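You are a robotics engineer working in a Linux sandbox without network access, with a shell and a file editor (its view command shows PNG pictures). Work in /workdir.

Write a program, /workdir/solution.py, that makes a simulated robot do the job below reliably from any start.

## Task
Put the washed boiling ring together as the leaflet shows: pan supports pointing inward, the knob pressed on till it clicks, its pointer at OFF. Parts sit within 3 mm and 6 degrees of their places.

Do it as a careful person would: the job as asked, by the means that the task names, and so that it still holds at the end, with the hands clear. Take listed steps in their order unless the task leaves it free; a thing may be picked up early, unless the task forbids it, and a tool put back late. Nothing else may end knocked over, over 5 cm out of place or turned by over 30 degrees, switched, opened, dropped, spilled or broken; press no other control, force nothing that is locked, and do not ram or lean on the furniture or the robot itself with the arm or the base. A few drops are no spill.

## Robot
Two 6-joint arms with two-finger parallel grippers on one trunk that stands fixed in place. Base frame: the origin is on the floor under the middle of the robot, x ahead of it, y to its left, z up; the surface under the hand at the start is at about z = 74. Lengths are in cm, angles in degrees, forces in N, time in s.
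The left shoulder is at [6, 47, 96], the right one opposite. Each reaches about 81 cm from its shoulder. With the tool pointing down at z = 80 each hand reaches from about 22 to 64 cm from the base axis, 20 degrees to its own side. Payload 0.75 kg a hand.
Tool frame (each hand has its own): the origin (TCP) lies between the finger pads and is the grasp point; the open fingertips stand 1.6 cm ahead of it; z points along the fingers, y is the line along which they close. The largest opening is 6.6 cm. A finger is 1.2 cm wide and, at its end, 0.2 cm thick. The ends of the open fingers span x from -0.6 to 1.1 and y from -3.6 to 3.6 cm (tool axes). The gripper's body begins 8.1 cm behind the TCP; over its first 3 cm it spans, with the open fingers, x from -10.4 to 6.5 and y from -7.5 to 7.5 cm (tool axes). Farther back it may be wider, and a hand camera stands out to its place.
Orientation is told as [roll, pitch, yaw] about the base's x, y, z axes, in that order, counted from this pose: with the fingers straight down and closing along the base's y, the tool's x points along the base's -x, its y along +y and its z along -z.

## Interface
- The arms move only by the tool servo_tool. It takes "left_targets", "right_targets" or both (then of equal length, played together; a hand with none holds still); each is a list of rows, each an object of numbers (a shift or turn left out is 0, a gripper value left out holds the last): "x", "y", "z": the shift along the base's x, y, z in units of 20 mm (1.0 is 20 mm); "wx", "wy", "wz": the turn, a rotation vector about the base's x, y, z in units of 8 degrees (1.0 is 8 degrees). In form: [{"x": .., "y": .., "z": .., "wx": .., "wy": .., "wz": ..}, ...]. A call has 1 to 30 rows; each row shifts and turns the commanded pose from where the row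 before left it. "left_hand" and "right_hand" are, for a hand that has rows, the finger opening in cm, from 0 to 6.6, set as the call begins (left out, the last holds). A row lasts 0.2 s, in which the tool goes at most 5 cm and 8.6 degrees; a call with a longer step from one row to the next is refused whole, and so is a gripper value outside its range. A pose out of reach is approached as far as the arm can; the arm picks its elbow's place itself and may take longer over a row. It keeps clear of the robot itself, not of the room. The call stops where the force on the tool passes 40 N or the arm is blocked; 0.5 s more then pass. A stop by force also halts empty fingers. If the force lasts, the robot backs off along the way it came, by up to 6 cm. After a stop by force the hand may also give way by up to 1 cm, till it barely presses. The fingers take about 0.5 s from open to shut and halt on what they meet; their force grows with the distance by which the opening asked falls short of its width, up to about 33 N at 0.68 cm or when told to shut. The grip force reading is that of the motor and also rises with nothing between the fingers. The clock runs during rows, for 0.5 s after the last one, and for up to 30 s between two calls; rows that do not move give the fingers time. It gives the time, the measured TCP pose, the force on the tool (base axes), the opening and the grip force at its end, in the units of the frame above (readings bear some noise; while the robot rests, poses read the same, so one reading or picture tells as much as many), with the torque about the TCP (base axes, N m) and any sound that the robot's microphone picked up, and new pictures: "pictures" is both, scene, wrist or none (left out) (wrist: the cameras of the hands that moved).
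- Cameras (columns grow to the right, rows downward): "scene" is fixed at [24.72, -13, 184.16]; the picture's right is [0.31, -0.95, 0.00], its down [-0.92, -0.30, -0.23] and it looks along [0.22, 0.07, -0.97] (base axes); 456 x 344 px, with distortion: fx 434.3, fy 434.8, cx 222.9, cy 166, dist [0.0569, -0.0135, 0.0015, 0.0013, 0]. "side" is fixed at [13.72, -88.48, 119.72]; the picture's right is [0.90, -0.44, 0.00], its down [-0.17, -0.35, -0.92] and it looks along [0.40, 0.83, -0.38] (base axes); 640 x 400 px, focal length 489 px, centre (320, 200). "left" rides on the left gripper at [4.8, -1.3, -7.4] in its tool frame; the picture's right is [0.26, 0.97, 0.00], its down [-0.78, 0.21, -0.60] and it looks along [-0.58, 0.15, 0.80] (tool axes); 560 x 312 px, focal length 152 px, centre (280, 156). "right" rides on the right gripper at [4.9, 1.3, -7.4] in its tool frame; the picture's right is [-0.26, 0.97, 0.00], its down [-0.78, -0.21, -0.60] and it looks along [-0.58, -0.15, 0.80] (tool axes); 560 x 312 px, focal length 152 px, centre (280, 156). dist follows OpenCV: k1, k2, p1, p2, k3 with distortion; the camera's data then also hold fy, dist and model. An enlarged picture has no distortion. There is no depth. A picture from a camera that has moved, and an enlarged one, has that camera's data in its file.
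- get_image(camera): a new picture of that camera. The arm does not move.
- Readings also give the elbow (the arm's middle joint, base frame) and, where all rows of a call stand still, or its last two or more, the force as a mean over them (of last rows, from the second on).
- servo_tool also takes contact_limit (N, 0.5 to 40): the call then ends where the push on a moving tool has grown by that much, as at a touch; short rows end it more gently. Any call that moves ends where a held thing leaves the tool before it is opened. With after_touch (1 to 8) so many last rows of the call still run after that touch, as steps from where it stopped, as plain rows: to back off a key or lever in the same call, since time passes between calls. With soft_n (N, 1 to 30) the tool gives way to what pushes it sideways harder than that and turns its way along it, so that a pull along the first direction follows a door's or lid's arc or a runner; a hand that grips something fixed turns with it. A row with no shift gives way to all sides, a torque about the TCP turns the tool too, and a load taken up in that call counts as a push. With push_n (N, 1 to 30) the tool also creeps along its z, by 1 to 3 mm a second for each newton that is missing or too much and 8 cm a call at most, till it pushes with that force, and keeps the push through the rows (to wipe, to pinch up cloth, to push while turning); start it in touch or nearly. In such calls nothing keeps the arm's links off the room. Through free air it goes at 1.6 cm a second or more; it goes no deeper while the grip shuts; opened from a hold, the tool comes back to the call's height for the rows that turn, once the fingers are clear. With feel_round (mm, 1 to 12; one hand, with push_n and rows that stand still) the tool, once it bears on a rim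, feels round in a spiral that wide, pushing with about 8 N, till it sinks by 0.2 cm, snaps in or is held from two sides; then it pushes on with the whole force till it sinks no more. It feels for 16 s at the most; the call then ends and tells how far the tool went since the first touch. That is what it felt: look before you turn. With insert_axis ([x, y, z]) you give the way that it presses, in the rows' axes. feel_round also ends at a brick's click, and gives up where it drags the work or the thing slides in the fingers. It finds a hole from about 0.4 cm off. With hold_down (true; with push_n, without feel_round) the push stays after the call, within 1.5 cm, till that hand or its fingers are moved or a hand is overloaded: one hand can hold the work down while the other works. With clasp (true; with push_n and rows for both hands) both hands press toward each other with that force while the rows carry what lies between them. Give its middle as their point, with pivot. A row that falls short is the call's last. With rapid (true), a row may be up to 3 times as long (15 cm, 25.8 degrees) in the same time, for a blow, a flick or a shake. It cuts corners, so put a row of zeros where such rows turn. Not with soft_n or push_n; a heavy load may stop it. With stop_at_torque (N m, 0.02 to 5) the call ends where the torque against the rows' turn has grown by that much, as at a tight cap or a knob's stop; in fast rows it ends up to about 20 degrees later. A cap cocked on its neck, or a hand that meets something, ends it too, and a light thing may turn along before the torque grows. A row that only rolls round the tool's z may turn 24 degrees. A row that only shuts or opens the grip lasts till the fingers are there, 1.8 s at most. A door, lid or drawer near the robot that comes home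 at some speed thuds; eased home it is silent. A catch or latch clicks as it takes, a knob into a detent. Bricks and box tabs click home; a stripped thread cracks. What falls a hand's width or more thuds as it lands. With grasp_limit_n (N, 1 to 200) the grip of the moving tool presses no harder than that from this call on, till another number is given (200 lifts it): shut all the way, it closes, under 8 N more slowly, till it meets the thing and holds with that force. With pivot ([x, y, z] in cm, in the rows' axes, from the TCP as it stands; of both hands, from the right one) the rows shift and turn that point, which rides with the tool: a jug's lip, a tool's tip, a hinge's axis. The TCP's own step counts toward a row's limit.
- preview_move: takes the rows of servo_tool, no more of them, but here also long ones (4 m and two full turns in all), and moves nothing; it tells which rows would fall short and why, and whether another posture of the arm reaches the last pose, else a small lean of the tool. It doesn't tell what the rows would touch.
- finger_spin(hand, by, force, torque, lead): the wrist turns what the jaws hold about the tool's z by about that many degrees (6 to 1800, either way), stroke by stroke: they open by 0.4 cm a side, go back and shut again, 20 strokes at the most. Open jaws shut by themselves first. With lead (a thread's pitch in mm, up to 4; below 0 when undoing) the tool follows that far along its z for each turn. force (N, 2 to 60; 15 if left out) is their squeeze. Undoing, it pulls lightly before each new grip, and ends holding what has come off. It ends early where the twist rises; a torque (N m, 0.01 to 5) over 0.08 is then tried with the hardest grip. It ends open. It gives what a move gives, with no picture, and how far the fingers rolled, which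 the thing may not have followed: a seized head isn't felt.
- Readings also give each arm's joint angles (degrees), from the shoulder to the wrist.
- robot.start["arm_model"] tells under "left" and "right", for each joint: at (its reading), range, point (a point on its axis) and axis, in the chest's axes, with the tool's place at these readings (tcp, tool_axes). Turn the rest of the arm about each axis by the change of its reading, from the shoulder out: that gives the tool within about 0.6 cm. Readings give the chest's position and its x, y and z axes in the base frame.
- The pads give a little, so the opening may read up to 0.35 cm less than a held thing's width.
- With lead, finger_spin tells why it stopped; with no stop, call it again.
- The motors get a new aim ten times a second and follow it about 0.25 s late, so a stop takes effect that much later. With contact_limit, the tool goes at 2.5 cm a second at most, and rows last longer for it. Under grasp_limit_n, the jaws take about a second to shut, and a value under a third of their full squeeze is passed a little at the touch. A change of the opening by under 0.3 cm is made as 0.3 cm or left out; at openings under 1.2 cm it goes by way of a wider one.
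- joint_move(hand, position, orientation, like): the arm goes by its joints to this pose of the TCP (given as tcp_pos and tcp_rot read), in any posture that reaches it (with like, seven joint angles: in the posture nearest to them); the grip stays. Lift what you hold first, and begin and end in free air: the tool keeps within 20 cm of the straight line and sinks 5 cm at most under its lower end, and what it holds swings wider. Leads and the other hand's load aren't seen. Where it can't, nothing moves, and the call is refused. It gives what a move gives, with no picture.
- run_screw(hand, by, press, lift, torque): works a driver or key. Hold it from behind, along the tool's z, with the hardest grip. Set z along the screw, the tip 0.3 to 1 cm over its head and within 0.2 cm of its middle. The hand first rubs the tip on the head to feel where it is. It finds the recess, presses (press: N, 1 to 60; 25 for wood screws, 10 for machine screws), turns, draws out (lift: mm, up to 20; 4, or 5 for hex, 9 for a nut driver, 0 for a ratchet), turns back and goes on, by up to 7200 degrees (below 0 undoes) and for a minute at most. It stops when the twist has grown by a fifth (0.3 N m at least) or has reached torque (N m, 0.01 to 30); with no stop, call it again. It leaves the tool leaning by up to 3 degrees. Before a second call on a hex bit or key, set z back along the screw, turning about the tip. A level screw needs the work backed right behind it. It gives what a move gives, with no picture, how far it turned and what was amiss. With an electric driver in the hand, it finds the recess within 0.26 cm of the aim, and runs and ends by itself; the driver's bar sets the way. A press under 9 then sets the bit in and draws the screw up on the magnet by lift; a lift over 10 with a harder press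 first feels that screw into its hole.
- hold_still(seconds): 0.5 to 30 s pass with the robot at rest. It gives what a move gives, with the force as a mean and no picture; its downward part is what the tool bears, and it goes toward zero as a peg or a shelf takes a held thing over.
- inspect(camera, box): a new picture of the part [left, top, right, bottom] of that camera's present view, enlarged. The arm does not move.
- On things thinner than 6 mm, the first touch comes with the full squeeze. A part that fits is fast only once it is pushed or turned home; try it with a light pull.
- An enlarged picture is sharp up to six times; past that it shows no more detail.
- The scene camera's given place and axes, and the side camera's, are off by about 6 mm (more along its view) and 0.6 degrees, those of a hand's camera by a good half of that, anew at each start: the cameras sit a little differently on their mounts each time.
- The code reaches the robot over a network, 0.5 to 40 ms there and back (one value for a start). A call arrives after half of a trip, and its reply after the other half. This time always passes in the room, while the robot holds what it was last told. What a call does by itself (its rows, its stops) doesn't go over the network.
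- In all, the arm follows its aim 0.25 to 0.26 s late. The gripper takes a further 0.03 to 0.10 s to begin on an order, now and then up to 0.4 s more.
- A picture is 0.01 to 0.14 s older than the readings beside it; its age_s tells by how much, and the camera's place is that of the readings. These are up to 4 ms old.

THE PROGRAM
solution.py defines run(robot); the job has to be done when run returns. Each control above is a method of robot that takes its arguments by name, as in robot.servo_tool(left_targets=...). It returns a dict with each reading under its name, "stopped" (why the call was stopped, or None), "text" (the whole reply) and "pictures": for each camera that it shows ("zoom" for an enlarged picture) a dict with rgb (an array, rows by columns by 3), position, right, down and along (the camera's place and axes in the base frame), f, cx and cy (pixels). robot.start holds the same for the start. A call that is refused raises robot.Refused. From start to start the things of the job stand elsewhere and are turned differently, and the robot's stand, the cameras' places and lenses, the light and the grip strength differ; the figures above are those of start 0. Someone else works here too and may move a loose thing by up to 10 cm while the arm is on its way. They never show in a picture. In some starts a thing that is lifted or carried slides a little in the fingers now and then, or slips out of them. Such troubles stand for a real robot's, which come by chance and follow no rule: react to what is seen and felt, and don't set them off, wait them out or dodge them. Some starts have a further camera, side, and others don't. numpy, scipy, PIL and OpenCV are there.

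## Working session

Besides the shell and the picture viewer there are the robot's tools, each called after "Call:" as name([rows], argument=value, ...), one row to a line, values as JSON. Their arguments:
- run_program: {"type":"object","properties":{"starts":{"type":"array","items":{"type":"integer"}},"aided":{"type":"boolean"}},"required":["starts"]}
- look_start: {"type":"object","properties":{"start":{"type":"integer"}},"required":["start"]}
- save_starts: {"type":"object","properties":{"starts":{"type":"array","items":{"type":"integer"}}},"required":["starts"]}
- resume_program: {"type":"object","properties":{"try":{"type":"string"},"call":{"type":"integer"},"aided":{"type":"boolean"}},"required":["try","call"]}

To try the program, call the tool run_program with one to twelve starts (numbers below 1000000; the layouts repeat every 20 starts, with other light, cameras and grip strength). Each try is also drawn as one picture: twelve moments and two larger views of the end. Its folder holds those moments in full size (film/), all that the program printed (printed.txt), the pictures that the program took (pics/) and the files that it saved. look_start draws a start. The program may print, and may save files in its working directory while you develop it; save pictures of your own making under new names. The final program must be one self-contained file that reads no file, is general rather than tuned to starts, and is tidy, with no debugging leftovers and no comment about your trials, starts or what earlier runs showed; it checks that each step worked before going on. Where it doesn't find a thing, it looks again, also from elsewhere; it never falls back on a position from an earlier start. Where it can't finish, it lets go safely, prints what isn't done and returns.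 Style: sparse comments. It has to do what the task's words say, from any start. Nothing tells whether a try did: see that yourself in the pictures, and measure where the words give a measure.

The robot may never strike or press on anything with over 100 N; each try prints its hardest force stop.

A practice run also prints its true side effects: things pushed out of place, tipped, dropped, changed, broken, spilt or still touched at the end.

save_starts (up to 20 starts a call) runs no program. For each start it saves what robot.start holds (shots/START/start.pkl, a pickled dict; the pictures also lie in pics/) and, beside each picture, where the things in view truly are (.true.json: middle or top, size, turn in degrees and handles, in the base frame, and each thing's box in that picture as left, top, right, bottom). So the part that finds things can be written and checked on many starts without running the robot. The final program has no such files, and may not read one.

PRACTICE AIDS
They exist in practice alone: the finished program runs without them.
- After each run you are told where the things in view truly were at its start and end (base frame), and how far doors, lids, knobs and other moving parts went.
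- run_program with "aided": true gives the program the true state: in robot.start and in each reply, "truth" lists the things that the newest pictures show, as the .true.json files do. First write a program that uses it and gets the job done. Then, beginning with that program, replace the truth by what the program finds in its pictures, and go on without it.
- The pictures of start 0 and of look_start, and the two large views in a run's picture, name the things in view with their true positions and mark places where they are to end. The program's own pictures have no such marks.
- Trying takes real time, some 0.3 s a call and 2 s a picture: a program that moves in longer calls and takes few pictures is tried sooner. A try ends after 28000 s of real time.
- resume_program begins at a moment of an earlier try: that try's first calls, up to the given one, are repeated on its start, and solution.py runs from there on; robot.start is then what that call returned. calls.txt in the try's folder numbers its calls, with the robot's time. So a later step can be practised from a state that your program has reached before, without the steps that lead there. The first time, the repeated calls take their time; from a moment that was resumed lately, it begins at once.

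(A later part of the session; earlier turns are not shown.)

View /workdir/v/a.png

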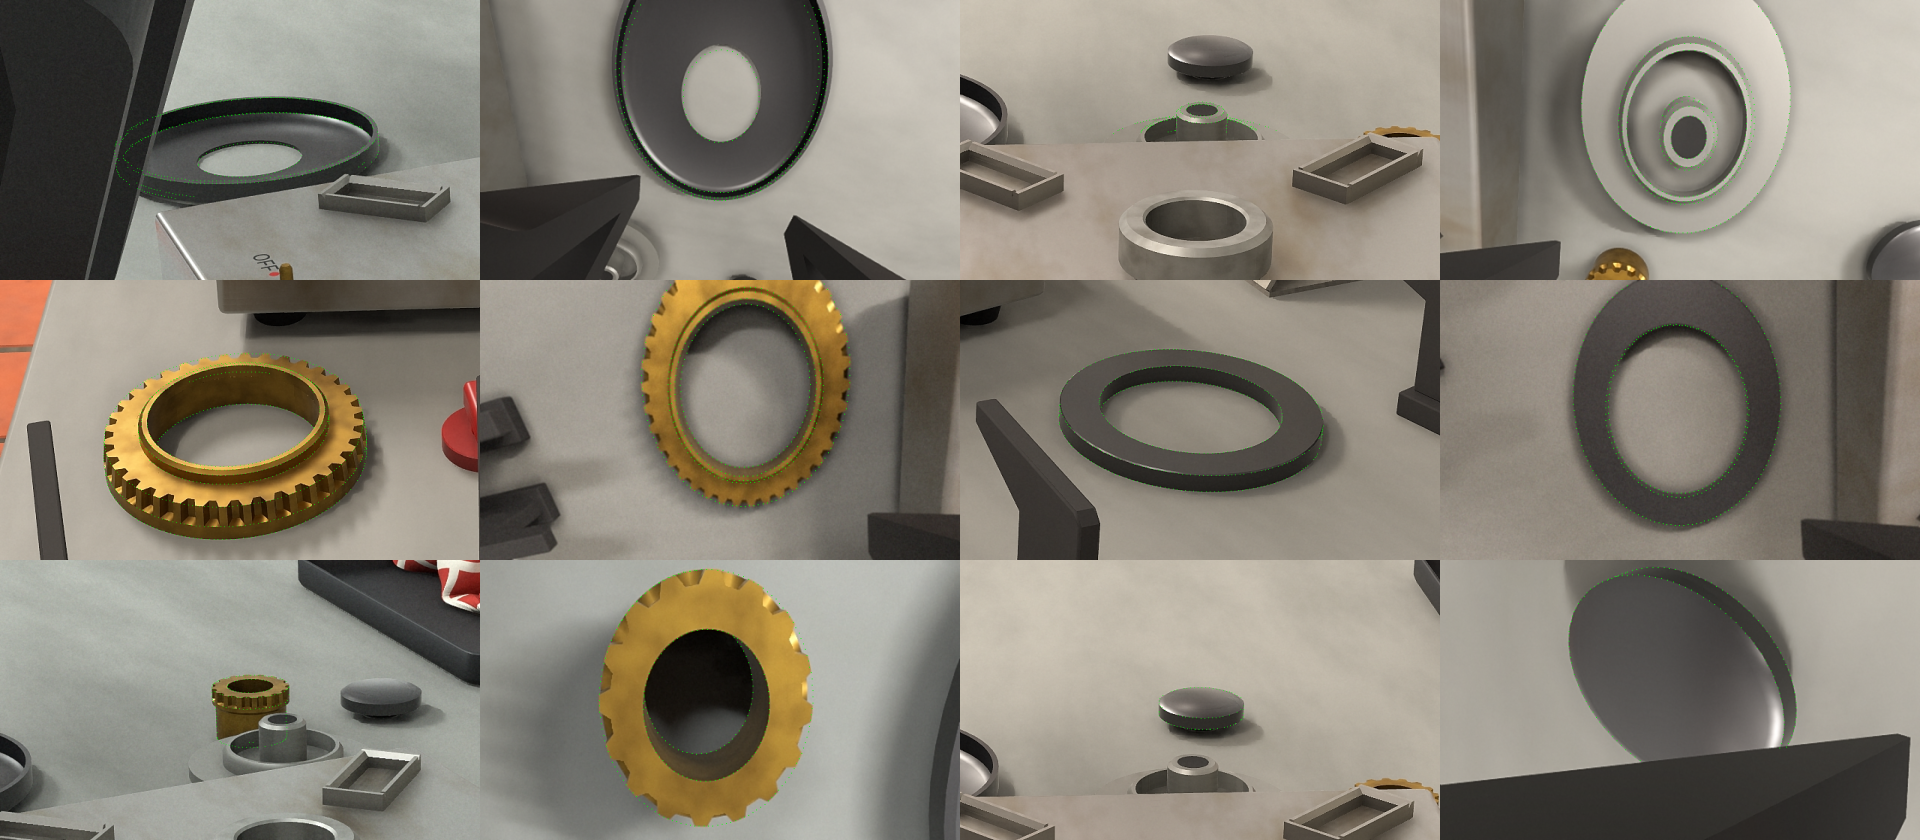

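```bash
cd /workdir; ls; ls dev src runs; cat src/a_head.py src/b_shapes.py src/c_models.py
```

```text
dev
pics
runs
shots
solution.py
src
start0
v
dev:
T.pkl
ba.py
base0.py
body.pkl
body.py
body2.pkl
body2.py
eng.py
fing.py
fing2.py
hough.py
kin.pkl
kin1.py
kin2.pkl
kin2.py
kin3.py
kin4.py
lag.py
lg.py
mk.sh
p_cap.pkl
p_dish.pkl
p_head.pkl
p_knob.pkl
p_large.pkl
p_ring.pkl
p_small.pkl
p_support.pkl
parts.py
parts2.py
rec.py
stiff.py
t1.py
t2.py
t3.py
t4.py
x1.py
x2.py

runs:
002_start0
003_start0
004_start0
005_start0
006_start0
007_start0
007_start12
007_start5
008_start0
009_start0
009_start13
009_start3
009_start5
010_start0
011_start5
012_start5
013_start5

src:
a_head.py
b_shapes.py
c_models.py
d_fit.py
e_kin.py
f_arm.py
"""Puts the boiling ring together: dish, head, large crown, cover ring, small crown, cap, supports, knob.

Edge models of the parts are fitted to the pictures. Poses are 4 x 4 matrices, lengths are in cm.
"""
import cv2
import numpy as np
from scipy.optimize import least_squares
from scipy.spatial import ConvexHull
from scipy.spatial.transform import Rotation

DEG = np.pi / 180
UP = np.array([0., 0., 1.])
TOOL_DOWN = np.diag([-1., 1., -1.])


def pose(at=(0, 0, 0), rot=None, yaw=0.):
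    T = np.eye(4)
    T[:3, :3] = turn([0, 0, yaw * DEG]) if rot is None else rot
    T[:3, 3] = at
    return T


def turn(vector):
    return Rotation.from_rotvec(vector).as_matrix()


def inv(T):
    return pose(-T[:3, :3].T @ T[:3, 3], T[:3, :3].T)


def apply(T, points):
    return np.asarray(points, float) @ T[:3, :3].T + T[:3, 3]


def nudge(step):
    return pose(step[:3], turn(step[3:]))


def change(A, B):
    """Shift and rotation vector that lead from A to B, in A's axes."""
    D = inv(A) @ B
    return np.r_[D[:3, 3], Rotation.from_matrix(D[:3, :3]).as_rotvec()]


def spread(shift, tilt, yaw=None):
    """Covariance of a pose from standard deviations in cm and degrees."""
    angles = np.r_[np.broadcast_to(tilt, 2), np.max(tilt) if yaw is None else yaw]
    return np.diag(np.r_[np.broadcast_to(shift, 3), angles * DEG] ** 2)


def carried(cov, T):
    """Covariance of X @ T from that of X."""
    R, t = T[:3, :3].T, T[:3, 3]
    A = np.block([[R, R @ np.cross(t, np.eye(3))], [np.zeros((3, 3)), R]])
    return A @ cov @ A.T


def yaw_of(T):
    return np.arctan2(T[1, 0], T[0, 0]) / DEG


def tilt_of(T):
    return np.arccos(np.clip(T[2, 2], -1, 1)) / DEG


def wrap(angle):
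    return (angle + 180) % 360 - 180


def norm(v):
    return np.linalg.norm(v, axis=-1)


# ---------------------------------------------------------------- shapes

def along_lines(lines, step):
    """Points and tangents along straight lines; step(point) is the spacing wanted there."""
    a, b = np.reshape(lines, (-1, 2, 3)).transpose(1, 0, 2)
    count = np.maximum(1, np.round(norm(b - a) / step((a + b) / 2))).astype(int)
    line = np.repeat(np.arange(len(a)), count)
    t = (np.arange(len(line)) - (np.cumsum(count) - count)[line] + .5) / count[line]
    return a[line] + t[:, None] * (b - a)[line], ((b - a) / norm(b - a)[:, None])[line]


class Lathe:
    """A solid of revolution from its closed (radius, height) outline; soft lists corners that show no edge."""

    def __init__(self, outline, at=(0, 0, 0), soft=()):
        self.outline, self.at, self.soft = np.array(outline, float), np.array(at, float), soft

    def edges(self, eye, step):
        e = eye - self.at
        found, lines = [], []
        for i, ((r, z), (r2, z2)) in enumerate(zip(self.outline, np.roll(self.outline, -1, 0))):
            if r > 0 and i not in self.soft:
                n = max(8, int(2 * np.pi * r / step(self.at + z * UP)))
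                a = (np.arange(n) + .37 * i) * 2 * np.pi / n
                found.append((np.c_[r * np.cos(a), r * np.sin(a), z + 0 * a] + self.at,
                              np.c_[-np.sin(a), np.cos(a), 0 * a]))
            if z2 - z > .25 and r > 0:
                c = (r + (r2 - r) / (z2 - z) * (e[2] - z)) / max(norm(e[:2]), 1e-6)
                for a in np.arctan2(e[1], e[0]) + np.array([1, -1]) * np.arccos(c) if abs(c) < .95 else ():
                    out = np.array([np.cos(a), np.sin(a), 0])
                    lines.append([self.at + r * out + z * UP, self.at + r2 * out + z2 * UP])
        return found + ([along_lines(lines, step)] if lines else [])

    def hides(self, points, rays):
        p = points - self.at
        hit = np.zeros(len(p), bool)
        for (r, z), (r2, z2) in zip(self.outline, np.roll(self.outline, -1, 0)):
            if abs(z2 - z) < 1e-3:
                t = (z - p[:, 2]) / (rays[:, 2] + 1e-12)
                radius = norm(p[:, :2] + t[:, None] * rays[:, :2])
                hit |= (t > .006) & (t < 1) & (radius > min(r, r2)) & (radius < max(r, r2))
            elif r or r2:
                k = (r2 - r) / (z2 - z)
                m, n = r + k * (p[:, 2] - z), k * rays[:, 2]
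                a = (rays[:, :2] ** 2).sum(1) - n * n + 1e-12
                b = (p[:, :2] * rays[:, :2]).sum(1) - m * n
                disc = b * b - a * ((p[:, :2] ** 2).sum(1) - m * m)
                for sign in (1, -1):
                    t = (-b + sign * np.sqrt(np.abs(disc))) / a
                    h = p[:, 2] + t * rays[:, 2]
                    hit |= (disc > 0) & (t > .006) & (t < 1) & (h > min(z, z2)) & (h < max(z, z2))
        return hit


class Block:
    """The convex hull of some points; lines, if given, are the only edges that it shows."""

    def __init__(self, points, lines=None):
        points = np.array(points, float)
        hull = ConvexHull(points)
        self.planes = np.unique(hull.equations.round(5), axis=0)
        if lines is None:
            lines = [points[np.delete(hull.simplices[i], k)] for i in range(len(hull.simplices)) for k in range(3)
                     if hull.neighbors[i, k] > i
                     and hull.equations[i, :3] @ hull.equations[hull.neighbors[i, k], :3] < .97]
        self.lines = lines

    def edges(self, eye, step):
        return [along_lines(self.lines, step)] if len(self.lines) else []

    def hides(self, points, rays):
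        room = -(points @ self.planes[:, :3].T + self.planes[:, 3]) - .01
        speed = rays @ self.planes[:, :3].T + 1e-12
        t = room / speed
        return np.where(speed < 0, t, 0).max(1).clip(0) < np.where(speed > 0, t, 1).min(1).clip(None, 1)


class Paint:
    """Closed outlines on a level face."""

    def __init__(self, outlines, z):
        self.lines = [[(*a, z), (*b, z)] for o in outlines for a, b in zip(o, np.roll(o, -1, 0))]

    def edges(self, eye, step):
        return [along_lines(self.lines, step)]

    def hides(self, points, rays):
        return np.zeros(len(points), bool)


def box(xs, ys, zs):
    return [(x, y, z) for x in xs for y in ys for z in zs]


def circle(x, y, r, n=12):
    return [(x + r * np.cos(a), y + r * np.sin(a)) for a in np.arange(n) * 2 * np.pi / n]


def edge_points(things, eye, step):
    """Edge samples of [(shapes, pose), ...], in the frame that these poses share."""
    found = [(apply(T, p), t @ T[:3, :3].T) for shapes, T in things for shape in shapes
             for p, t in shape.edges(apply(inv(T), eye), lambda q: step(apply(T, q)))]
    return np.vstack([p for p, _ in found]), np.vstack([t for _, t in found])


def hidden(things, points, eye):
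    hit = np.zeros(len(points), bool)
    for shapes, T in things:
        local, local_eye = apply(inv(T), points), apply(inv(T), eye)
        for shape in shapes:
            hit[~hit] = shape.hides(local[~hit], local_eye - local[~hit])
    return hit



# ---------------------------------------------------------------- the things
# The body's frame has its origin on the deck under the burner, x away from the knob, z up.
# A part's frame has its origin under its middle; x is where a nose or a pointer points.

TABLE = -7.
STEM = np.array([-15.8, 0, 0])
SOCKETS = [pose(yaw=a) @ pose([11.77, 0, 0], yaw=180) for a in (45, -45, 135, -135)]
TIPS = pose([.36, 0, 1.5])


def finger_shapes(gap):
    """The fingers in the frame of their tips."""
    shapes = []
    for side in (1, -1):
        def at(x, y, z):
            return x, side * (y + gap / 2), z
        a, b, c, d, e = at(.5, 0, 0), at(.5, .17, 0), at(-.5, 0, 0), at(1.43, 2.23, -4.6), at(-2.13, .46, -4.6)
        shapes.append(Block([a, b, c, d, e, at(1.43, .46, -4.6), at(-.5, .17, 0), at(-2.13, 2.23, -4.6)],
                            [(a, b), (a, c), (b, d), (c, e)]))
        root = (1.4, -4.2), (2.3, -5.2), (2.4, -6.2), (1.7, -8), (-3.5, -8), (-3.3, -6), (-2, -4.2)
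        shapes.append(Block([at(x, y, z) for x, z in root for y in (.45, 2.65)], []))
    return shapes


def hand_balls(gap):
    """Balls (x, y, z, radius) that cover the hand, in the frame of its tips."""
    finger = [(.4, .08, -.1, .1), (-.4, .08, -.1, .1), (.35, .4, -1.1, .35), (-.55, .4, -1.1, .35),
              (.45, .75, -2.5, .6), (-.85, .75, -2.5, .6), (.5, 1.3, -4.3, 1), (-1.1, 1.3, -4.3, 1),
              (1, 1.5, -6.1, 1.5), (-2, 1.5, -6.7, 1.6)]
    rail = [(x, y, -10.8, 1.8) for x in (.9, -1.9) for y in (-6.2, -3.1, 0, 3.1, 6.2)]
    cameras = [(4.8, 1.1, -9.6, 1.5), (4.8, -1.1, -9.6, 1.5), (-10.3, 0, -12.4, 3), (-7, 0, -14, 2.6)]
    return np.array([(x, s * (y + gap / 2), z, r) for x, y, z, r in finger for s in (1, -1)]
                    + rail + cameras + [(0, 0, -15.5, 4.3), (0, 0, -21.5, 4.8)])


def body_shapes():
    rim = [(-18.88, -12.96, -.18), (12.96, -12.96, -.18), (12.96, 12.96, -.18), (-18.88, 12.96, -.18)]
    strokes = [[(STEM[0] + a, y + b) for a, b in ((-.37, -.055), (-.37, .055), (.37, .055), (.37, -.055))]
               for y in (3.93, 3.245, -2.58, -3.095, -3.395, -4.605, -5.12)]
    shapes = [Block(box((-18.88, 12.96), (-12.96, 12.96), (-6, -.18)), list(zip(rim, rim[1:] + rim[:1]))),
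              Lathe([(3.2, 0), (3.2, 1.63), (2.92, 1.98), (2.22, 1.98), (2.14, 1.8), (2.14, 0)], soft=(0, 5)),
              Lathe([(0, 0), (.29, 0), (.29, 1.25), (.2, 1.47), (0, 1.47)], STEM),
              Paint(strokes + [circle(STEM[0], 2.3, .235), circle(STEM[0], 4.53, .38),
                               circle(STEM[0], 4.53, .28), circle(0, 0, .355)], 0)]
    for socket in SOCKETS:
        for yaw, d, w in ((0, 2.58, 1.08), (180, 2.58, 1.08), (90, 1.08, 2.58), (270, 1.08, 2.58)):
            lines = apply(socket @ pose(yaw=yaw), [[(d + t, -w - t, z), (d + t, w + t, z)] for t, z in
                                                   ((0, -.04), (0, .53), (.2, .85), (.41, .85), (.41, -.04))])
            shapes.append(Block(lines.reshape(-1, 3), lines))
    return shapes


def support_shapes():
    outline = [(-2.2, 1.1), (-2.2, 7.9), (-1.8, 8.3), (6, 8.3), (6, 7.5), (2.2, 5.9), (2.2, 1.1)]
    lines = [[(x, y, z), (x2, y, z2)] for (x, z), (x2, z2) in zip(outline, outline[1:] + outline[:1])
             for y in (-.4, .4)] + [[(x, -.4, z), (x, .4, z)] for x, z in outline]
    upright, nose = outline[:3] + [(2.2, 8.3), outline[6]], [(2.1, 8.3), *outline[3:6], (2.1, 5.9)]
    return [Block(box((-2.5, 2.5), (-1, 1), (0, 1.1))),
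            Block([(x, y, z) for x, z in upright for y in (-.4, .4)], lines),
            Block([(x, y, z) for x, z in nose for y in (-.4, .4)], [])]


def lump(z0, z1, radius=0., half=(0, 0), at=np.eye(4)):
    """Room that a thing takes up: an upright prism with a rounded rectangle as its plan."""
    return at @ pose([0, 0, (z0 + z1) / 2]), np.array([*half, (z1 - z0) / 2]), radius


class Grip:
    """Fingers closing across a point of a part, leaning about their closing line."""

    def __init__(self, at, yaw, lean, depth, width, spare, cost=0.):
        self.tips = pose(at, turn(UP * yaw * DEG) @ turn([0, lean * DEG, 0]) @ TOOL_DOWN) @ pose([0, 0, depth])
        self.lean, self.width, self.gap = lean, width, min(width + spare, 6.6)
        self.cost = cost + (abs(lean) / 40) ** 3


def grips(at, depth, width, spare, yaws=(0, 180), leans=range(-56, 36, 7), cost=0.):
    return [Grip(at, yaw, lean, depth, width, spare, cost) for yaw in yaws for lean in leans]


def wall_grips(inner, outer, low, spare):
    """Across the wall of a ring, the fingers' lowest corner at the height low."""
    return [Grip((0, (inner + outer) / 2, low + .3 * np.cos(lean * DEG) + .5 * abs(np.sin(lean * DEG))), yaw, lean,
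                 .3, outer - inner, spare, (lean / 40) ** 2) for yaw in (0, 180) for lean in range(-49, 36, 7)]


class Kind:
    """seat: height of its place; entry: height at which it meets its guide; loose: height where it is let go."""

    def __init__(self, name, shapes, lumps, grips, core, colour, seat, entry, loose=None, is_round=True):
        self.name, self.shapes, self.lumps, self.grips, self.colour = name, shapes, lumps, grips, colour
        self.seat, self.entry, self.loose, self.is_round = seat, entry, seat if loose is None else loose, is_round
        self.core = np.array([(x, y, core[1]) for x, y in circle(0, 0, core[0])] if is_round else core)
        self.balls = np.array([(*apply(T, (x + u, y + v, z)), 0) for T, half, radius in lumps
                               for x, y, z in box(*np.outer(half, (-1, 1))) for u, v in circle(0, 0, radius, 8)])
        self.balls = np.unique(self.balls.round(3), axis=0)
        self.middle = (self.balls.min(0) + self.balls.max(0))[:3] / 2


BODY = Kind('body', body_shapes(),
            [lump(TABLE, 0, half=(16, 13), at=pose([-3, 0, 0])), lump(0, 2, 3.2), lump(0, 1.5, .3, at=pose(STEM))]
            + [lump(0, .85, half=(3, 1.5), at=socket) for socket in SOCKETS], [], [], None, 0, 0, is_round=False)
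DISH = Kind('drip dish',
            [Lathe([(3.3, 0), (4.5, 0), (8.2, .7), (8.2, 1.8), (7.9, 1.8), (7.9, .9), (4.5, .25), (3.3, .25)],
                   soft=(0, 1, 6))],
            [lump(0, 1.8, 8.2)], wall_grips(7.9, 8.2, 1, 1.8), (6, .5), 'dark', 0, 2)
HEAD = Kind('burner head',
            [Lathe([(0, 0), (2.05, 0), (2.05, 1.8), (5.2, 1.8), (5.2, 2.4), (3.3, 2.4), (3.3, 3.2), (3.13, 3.4),
                    (2.9, 3.4), (2.9, 2.4), (1.3, 2.4), (1.3, 4.8), (1.13, 5), (.79, 5), (0, 5)], soft=(2, 9))],
            [lump(0, 3.4, 5.2), lump(3.4, 5, 1.3)], grips((0, 0, 4), .7, 2.6, 1.8, (0,)), (4, 2), 'grey', .2, 2)
LARGE = Kind('large flame crown',
             [Lathe([(3.4, 0), (5.2, 0), (5.2, .7), (5.12, 1.6), (3.75, 1.6), (3.75, 2.05), (3.61, 2.2), (3.4, 2.2)])],
             [lump(0, 2.2, 5.2)], wall_grips(3.4, 5.2, .6, 1.5), (4.3, 1.2), 'brass', 2.6, 3.6, 3.1)
RING = Kind('cover ring', [Lathe([(3.82, 0), (5.5, 0), (5.5, .77), (3.82, .85)])],
            [lump(0, .9, 5.5)], wall_grips(3.82, 5.5, .1, 1.6), (4.65, .5), 'dark', 4.2, 4.8, 4.65)
SMALL = Kind('small flame crown',
             [Lathe([(1.37, 0), (2.1, 0), (2.1, 2.4), (2.3, 2.5), (2.3, 2.9), (2.3, 3.4), (1.37, 3.4)], soft=(2, 4))],
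             [lump(0, 3.4, 2.3)], grips((0, 0, 3), .45, 4.6, 1.6, (0,)), (1.75, 2.8), 'brass', 2.6, 5.2)
CAP = Kind('burner cap',
           [Lathe([(0, 0), (1.25, 0), (1.25, .7), (2.5, .7), (2.5, 1.3), (1.9, 1.58), (0, 1.7)], soft=(2, 5))],
           [lump(0, 1.7, 2.5)], grips((0, 0, 1), .45, 5, 1.6, (0,)), (1.5, 1.1), 'dark', 5.3, 6)
SUPPORT = Kind('pan support', support_shapes(),
               [lump(0, 1.1, half=(2.5, 1)), lump(1.1, 8.3, half=(2.2, .4)),
                lump(6.4, 8.3, half=(1.9, .4), at=pose([4.1, 0, 0]))],
               grips((.5, 0, 6.8), 1, .8, 2.2) + grips((0, 0, 3.4), .6, 4.4, 2, (90, 270), range(-63, -34, 7), .3),
               box((-1.3, 1.3), (0,), (.6, 3, 5.5, 7.5)) + [(3, 0, 7.4), (5, 0, 7.8)], 'dark', 0, .85, is_round=False)
KNOB = Kind('knob',
            [Lathe([(0, 0), (1.9, 0), (1.9, .7), (0, .7)]), Block(box((-1.81, 1.81), (-.63, .63), (.7, 2.1))),
             Paint([[(.3, -.17), (.3, .17), (1.64, .17), (1.64, -.17)]], 2.19)],
            [lump(0, 2.2, 1.9)], grips((0, 0, 1.5), .45, 1.3, 2.2),
            [(0, 1.3, .5), (0, -1.3, .5), (-1.2, 0, 1.5), (-.5, 0, 1.5)], 'red', .1, 1.5, is_round=False)
STACK = [DISH, HEAD, LARGE, RING, SMALL, CAP]
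```

```bash
cd /workdir; cat src/d_fit.py src/e_kin.py src/f_arm.py
```

```text
# ---------------------------------------------------------------- fitting

class Picture:
    """A picture without distortion, with what the fitting needs of it."""

    def __init__(self, data):
        self.rgb, self.f = np.ascontiguousarray(data['rgb']), data['f']
        self.centre = np.array([data['cx'], data['cy']]) - .5
        self.size = np.array(self.rgb.shape[1::-1])
        axes = np.column_stack([data['right'], data['down'], data['along']])
        self.camera = pose(data['position'], Rotation.from_matrix(axes).as_matrix())
        self.smooth = cv2.GaussianBlur(np.sqrt(self.rgb.astype(np.float32) + 12) * 20, (0, 0), .8)
        self.noise = max(.9, float(np.median(norm(np.diff(self.smooth[::3], axis=1)))))
        self._near = None

    def pixel(self, points):
        return self.f * points[..., :2] / np.maximum(points[..., 2:], 1e-3) + self.centre

    def inside(self, uv, margin=3):
        return ((uv > margin) & (uv < self.size - 1 - margin)).all(-1)

    def strength(self, gradient):
        excess = np.maximum(gradient - 1.3 * self.noise, 0)
        return excess / (excess + 2.5 * self.noise)

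    def near(self):
        """For eight directions and three widths: how near to each pixel an edge of that direction runs."""
        if self._near is None:
            image = cv2.GaussianBlur(self.smooth, (0, 0), .7)
            gx, gy = (cv2.Sobel(image, -1, a, 1 - a, scale=1 / 8) for a in (1, 0))
            xx, xy, yy = (gx * gx).sum(2), (gx * gy).sum(2), (gy * gy).sum(2)
            angle, size = np.arctan2(2 * xy, xx - yy), np.sqrt(xx + yy)
            power = self.strength(1.5 * size) * (size >= cv2.blur(size, (5, 5)))
            maps = np.zeros((3, 8) + size.shape, np.float32)
            for k in range(8):
                part = power * np.maximum(np.cos(angle - k * np.pi / 4), 0) ** 2
                for level, w in enumerate((3, 7, 13)):
                    wide = cv2.dilate(part, np.ones((w, w), np.uint8))
                    maps[level, k] = cv2.blur(wide, (w, w)) - .7 * cv2.blur(wide, (3 * w + 8,) * 2)
            self._near = maps
        return self._near

    def crossings(self, uv, normal, reach):
        """Places and strengths of the edges that cross each normal."""
        s = np.arange(-reach - 2, reach + 3)
        total = 0
        for side in (-1.5, 0, 1.5):
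            m = (uv + side * normal[:, ::-1] * [-1, 1])[:, None] + s[:, None] * normal[:, None]
            total = total + cv2.remap(self.smooth, m.astype(np.float32), None, cv2.INTER_LINEAR,
                                      borderMode=cv2.BORDER_REPLICATE)
        g = norm(total[:, 2:] - total[:, :-2]) / 6
        a, b, c = g[:, :-2], g[:, 1:-1], g[:, 2:]
        peak = (b > a) & (b >= c)
        return s[2:-2] + peak * (c - a) / (2 * (2 * b - a - c) + 1e-6), peak * self.strength(b)


class Fit:
    """Fits the pose, in the camera's frame, of a rigid group of things; screens only hide parts of it."""

    def __init__(self, pictures, things, guess, cov, screens=(), tries=3):
        self.pictures = sorted(pictures, key=lambda p: -p.f)
        self.things, self.screens, self.guess, self.prior = things, list(screens), guess, np.linalg.inv(cov)
        starts = [guess] + (self.search(cov, tries) if tries else [])
        results = [self.refine(T, (3, 1.6), 7) for T in starts]
        best = max(results, key=lambda r: r[0])[1]
        _, self.pose, self.cov, self.match, self.count = self.refine(best, (1.6, 1.1, .9), 4)

    def samples(self, T, spacing):
        """For each picture: the visible edge points that no sharper one shows, and their normals there."""
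        eye = inv(T)[:3, 3]
        f = self.pictures[0].f
        points, tangents = edge_points(self.things, eye, lambda q: spacing * norm(q - eye) / f)
        seen = apply(T, points)
        shown = [p.inside(p.pixel(seen)) & (seen[:, 2] > 2) for p in self.pictures]
        free = np.any(shown, 0)
        free[free] = ~hidden(self.things, points[free], eye)
        free[free] = ~hidden(self.screens, seen[free], np.zeros(3))
        for picture, inside in zip(self.pictures, shown):
            uv = picture.pixel(seen)
            t = (picture.pixel(seen + .01 * tangents @ T[:3, :3].T) - uv) * norm(seen)[:, None] * 100 / picture.f
            take = free & inside & (norm(t) > .25) & (np.random.RandomState(0).rand(len(uv)) < norm(t) * picture.f / f)
            free &= ~inside
            if take.any():
                yield picture, points[take], t[take, ::-1] * [-1, 1] / norm(t[take])[:, None]

    def search(self, cov, keep):
        """Draws poses around the guess and narrows down on the best."""
        rng = np.random.RandomState(1)
        sets = list(self.samples(self.guess, 8))
        total = sum(len(p) for _, p, _ in sets)
        if total < 10:
            return []
        sets = [(pic, p[::1 + total // 250], n[::1 + total // 250]) for pic, p, n in sets]
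        root = np.linalg.cholesky(cov)
        draws = rng.randn(3000, 6) * 1.2
        for level, count, width in ((2, 60, .3), (2, 40, .16), (1, 30, .08), (1, 20, .04), (0, 0, 0)):
            steps = draws @ root.T
            R, t = self.guess[:3, :3] @ turn(steps[:, 3:]), apply(self.guess, steps[:, :3])
            score = 0
            for picture, points, normal in sets:
                uv = picture.pixel(points @ R.transpose(0, 2, 1) + t[:, None])
                u, v = (uv + .5).clip(0, picture.size - 1).astype(int).transpose(2, 0, 1)
                k = np.round(np.arctan2(normal[:, 1], normal[:, 0]) * 8 / np.pi).astype(int) % 8
                score = score + (picture.near()[level, k, v, u] * picture.inside(uv, 0)).sum(1)
            score = score / sum(len(p) for _, p, _ in sets) - .001 * (draws ** 2).sum(1)
            draws = draws[np.argsort(-score)]
            if count:
                jitter = rng.randn(900, 6) * width * rng.choice([.5, 1, 2], (900, 1))
                draws = np.vstack([draws[:count], draws[np.arange(900) % count] + jitter])
        chosen = []
        for d in draws[:150]:
            if len(chosen) < keep and all(norm(d - c) > .5 for c in chosen):
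                chosen.append(d)
        return [self.guess @ nudge(root @ d) for d in chosen]

    def refine(self, T, widths, spacing):
        for width in widths:
            found = []
            for picture, points, normal in self.samples(T, spacing):
                seen = apply(T, points)
                slope = np.c_[normal, -(normal * seen[:, :2]).sum(1) / seen[:, 2]] * picture.f / seen[:, 2:]
                slope = slope @ T[:3, :3]
                found.append((np.c_[slope, np.cross(points, slope)],
                              *picture.crossings(picture.pixel(seen), normal, int(3 * width + 1))))
            if not found:
                return -np.inf, T, np.linalg.inv(self.prior), 0., 0
            J, places, power = (np.vstack(a) for a in zip(*found))
            off, step = change(self.guess, T), np.zeros(6)
            share = spacing / 12 / (1 + len(J) * spacing / 2500)
            for _ in range(8):
                kernel = power * np.exp(-.5 * ((places - (J @ step)[:, None]) / width) ** 2)
                mass = kernel.sum(1)
                weight = share * mass ** 2 / (mass ** 2 + .1) / (.6 * width) ** 2
                information = J.T @ (weight[:, None] * J) + self.prior
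                target = (kernel * places).sum(1) / (mass + 1e-9)
                step = np.linalg.solve(information, J.T @ (weight * target) - self.prior @ off)
            T = T @ nudge(step)
        best = kernel.max(1)
        value = share * 2 * (best - .15).sum() - .5 * (off + step) @ self.prior @ (off + step)
        return value, T, np.linalg.inv(information), float(np.mean(best > .2)), len(J)


# ---------------------------------------------------------------- kinematics

UPPER_ARM, FOREARM, HAND = np.array([5.96, 30.]), 30., 19.98
SIDE = {'left': 1, 'right': -1}
LIMITS = np.array([[-175, -104, 2, -175, -105, -175], [175, 70, 178, 175, 126, 175]]) * DEG
AXES = np.array([UP, [0, 1, 0], [0, 1, 0], UP, [0, 1, 0], UP])


def shoulder(hand):
    return np.array([6., 47. * SIDE[hand], 96.])


def forward(hand, q):
    """The tool's pose and its Jacobian (base axes); every joint counts right-handed."""
    links = [0 * UP, 0 * UP, [UPPER_ARM[0], 0, UPPER_ARM[1]], FOREARM * UP, 0 * UP, 0 * UP]
    T, points, axes = pose(shoulder(hand)), [], []
    for link, axis, angle in zip(links, AXES, q):
        T = T @ pose(link, turn(axis * angle))
        points.append(T[:3, 3])
        axes.append(T[:3, :3] @ axis)
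    T = T @ pose(HAND * UP)
    return T, np.c_[np.cross(axes, T[:3, 3] - points), axes].T


def joints(hand, T):
    """Joint angles for tool poses (..., 4, 4), and how many cm the wrist could go farther."""
    wrist = T[..., :3, 3] - HAND * T[..., :3, 2] - shoulder(hand)
    upper, lean = norm(UPPER_ARM), np.arctan2(*UPPER_ARM)
    r, z, d = norm(wrist[..., :2]), wrist[..., 2], norm(wrist)
    bend = np.arccos(np.clip((d * d - upper ** 2 - FOREARM ** 2) / (2 * upper * FOREARM), -1, 1))
    q0 = np.arctan2(wrist[..., 1], wrist[..., 0])
    q1 = np.arctan2(r, z) - np.arctan2(FOREARM * np.sin(bend), upper + FOREARM * np.cos(bend)) - lean
    q2 = bend + lean
    arm = turn(q0[..., None] * UP) @ turn((q1 + q2)[..., None] * AXES[1])
    M = np.swapaxes(arm, -1, -2) @ T[..., :3, :3]
    q = np.stack([q0, q1, q2, np.arctan2(M[..., 1, 2], M[..., 0, 2]), np.arccos(M[..., 2, 2].clip(-1, 1)),
                  np.arctan2(M[..., 2, 1], -M[..., 2, 0])], -1)
    lowest = LIMITS[1, 1] + lean
    low = FOREARM - np.hypot(r - upper * np.sin(lowest), z - upper * np.cos(lowest))
    return q, np.where(np.arctan2(r, z) > lowest, low, upper + FOREARM - d)



# ---------------------------------------------------------------- the arms

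PLAY = np.array([.15, .8, .35, .08, .08, .1]) * DEG
SAG = np.array([0, -.9, -.6, 0, 0, 0]) * DEG
OPEN = 6.6


class Trouble(Exception):
    """A step didn't work out."""


class Arm:
    """Moves the fingertips by joint angles, making up for the joints' offsets and for their friction."""

    def __init__(self, robot, hand):
        self.robot, self.hand, self.reply = robot, hand, robot.start
        self.offsets, self.bias = np.zeros(6), SAG.copy()
        self.aim = self.read() + self.bias

    def read(self):
        rot = Rotation.from_euler('xyz', self.reply[self.hand + '_tcp_rot'], degrees=True).as_matrix()
        return joints(self.hand, pose(self.reply[self.hand + '_tcp_pos'], rot @ TOOL_DOWN))[0]

    def angles(self):
        return self.read() + self.offsets

    def tips(self):
        return forward(self.hand, self.angles())[0] @ TIPS

    def gap(self):
        return self.reply[self.hand + '_finger_gap']

    def solve(self, tips):
        return joints(self.hand, tips @ inv(TIPS))[0]

    def send(self, aims, speed=3., gap=None, **options):
        rows = []
        for aim in aims:
            A, B = forward(self.hand, self.aim)[0], forward(self.hand, aim)[0]
            swing = Rotation.from_matrix(B[:3, :3] @ A[:3, :3].T).as_rotvec() / DEG
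            step = np.r_[(B - A)[:3, 3] / 2, swing / 8]
            count = int(max(norm(step[:3]) * 2 / speed, norm(step[3:]))) + 1
            rows += [dict(zip(('x', 'y', 'z', 'wx', 'wy', 'wz'), map(float, step / count)))] * count
            self.aim = aim
        if gap is not None:
            options[self.hand + '_hand'] = float(np.clip(gap, 0, OPEN))
        for i in range(0, len(rows), 30):
            self.reply = self.robot.servo_tool(**{self.hand + '_targets': rows[i:i + 30]}, **options)
            if self.reply['stopped']:
                self.aim = self.read() + self.bias
                raise Trouble(f"the {self.hand} arm stopped: {self.reply['stopped']}")

    def follow(self, path, speed=3., gap=None, touching=False):
        """Goes through these joint angles; a joint that turns back first has its play taken up."""
        start = last = self.read()
        aims, slack, way = [], self.aim - start - self.bias, np.zeros(6)
        for goal in np.array(path) - self.offsets:
            moving = abs(goal - last) > np.where(slack * (goal - last) < 0, .03 * DEG + .15 * PLAY, .02 * DEG)
            way = np.where(moving, np.sign(goal - last), way)
            slack = np.where(moving, way * PLAY, slack)
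            if not aims:
                aims.append(last + self.bias + slack)
            last = np.where(moving, goal, last)
            aims.append(last + self.bias + slack)
        self.send(aims + aims[-1:], speed, gap)
        if not touching:
            now = self.read()
            lag = self.aim - now
            self.bias = np.where(abs(now - start) > .2 * DEG, lag - way * PLAY,
                                 np.clip(self.bias, lag - PLAY, lag + PLAY))

    def trim(self, goal, point):
        """Joint angles that bring this point of the hand to its goal, sparing the joints with much play."""
        q, now = self.angles(), self.tips()
        tool, J = forward(self.hand, q)
        J[:3] += np.cross(J[3:].T, apply(now, point) - tool[:3, 3]).T
        miss = np.r_[apply(goal, point) - apply(now, point), now[:3, :3] @ change(now, goal)[3:]]
        weight = 1 / np.array([.015, .015, .06, .7 * DEG, .7 * DEG, .7 * DEG])
        A = np.vstack([J * weight[:, None], np.diag(1 / (np.array([1, .15, .3, .4, .6, .6]) * DEG))])
        return q + np.linalg.lstsq(A, np.r_[miss * weight, np.zeros(6)], rcond=None)[0]

    def settle(self, goal, point=(0, 0, 0), within=(.07, .15), tries=7):
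        """Corrects until this point of the hand is where the goal has it, within so much across and in height."""
        for _ in range(tries):
            miss = apply(goal, point) - apply(self.tips(), point)
            if norm(miss) > .5 or norm(change(goal, self.tips())[3:]) > 1.5 * DEG:
                self.follow([self.solve(goal)], speed=1.)
            elif norm(miss[:2]) > within[0] or abs(miss[2]) > within[1]:
                self.follow([self.trim(goal, point)], speed=1.)
            else:
                return True
        return False
```

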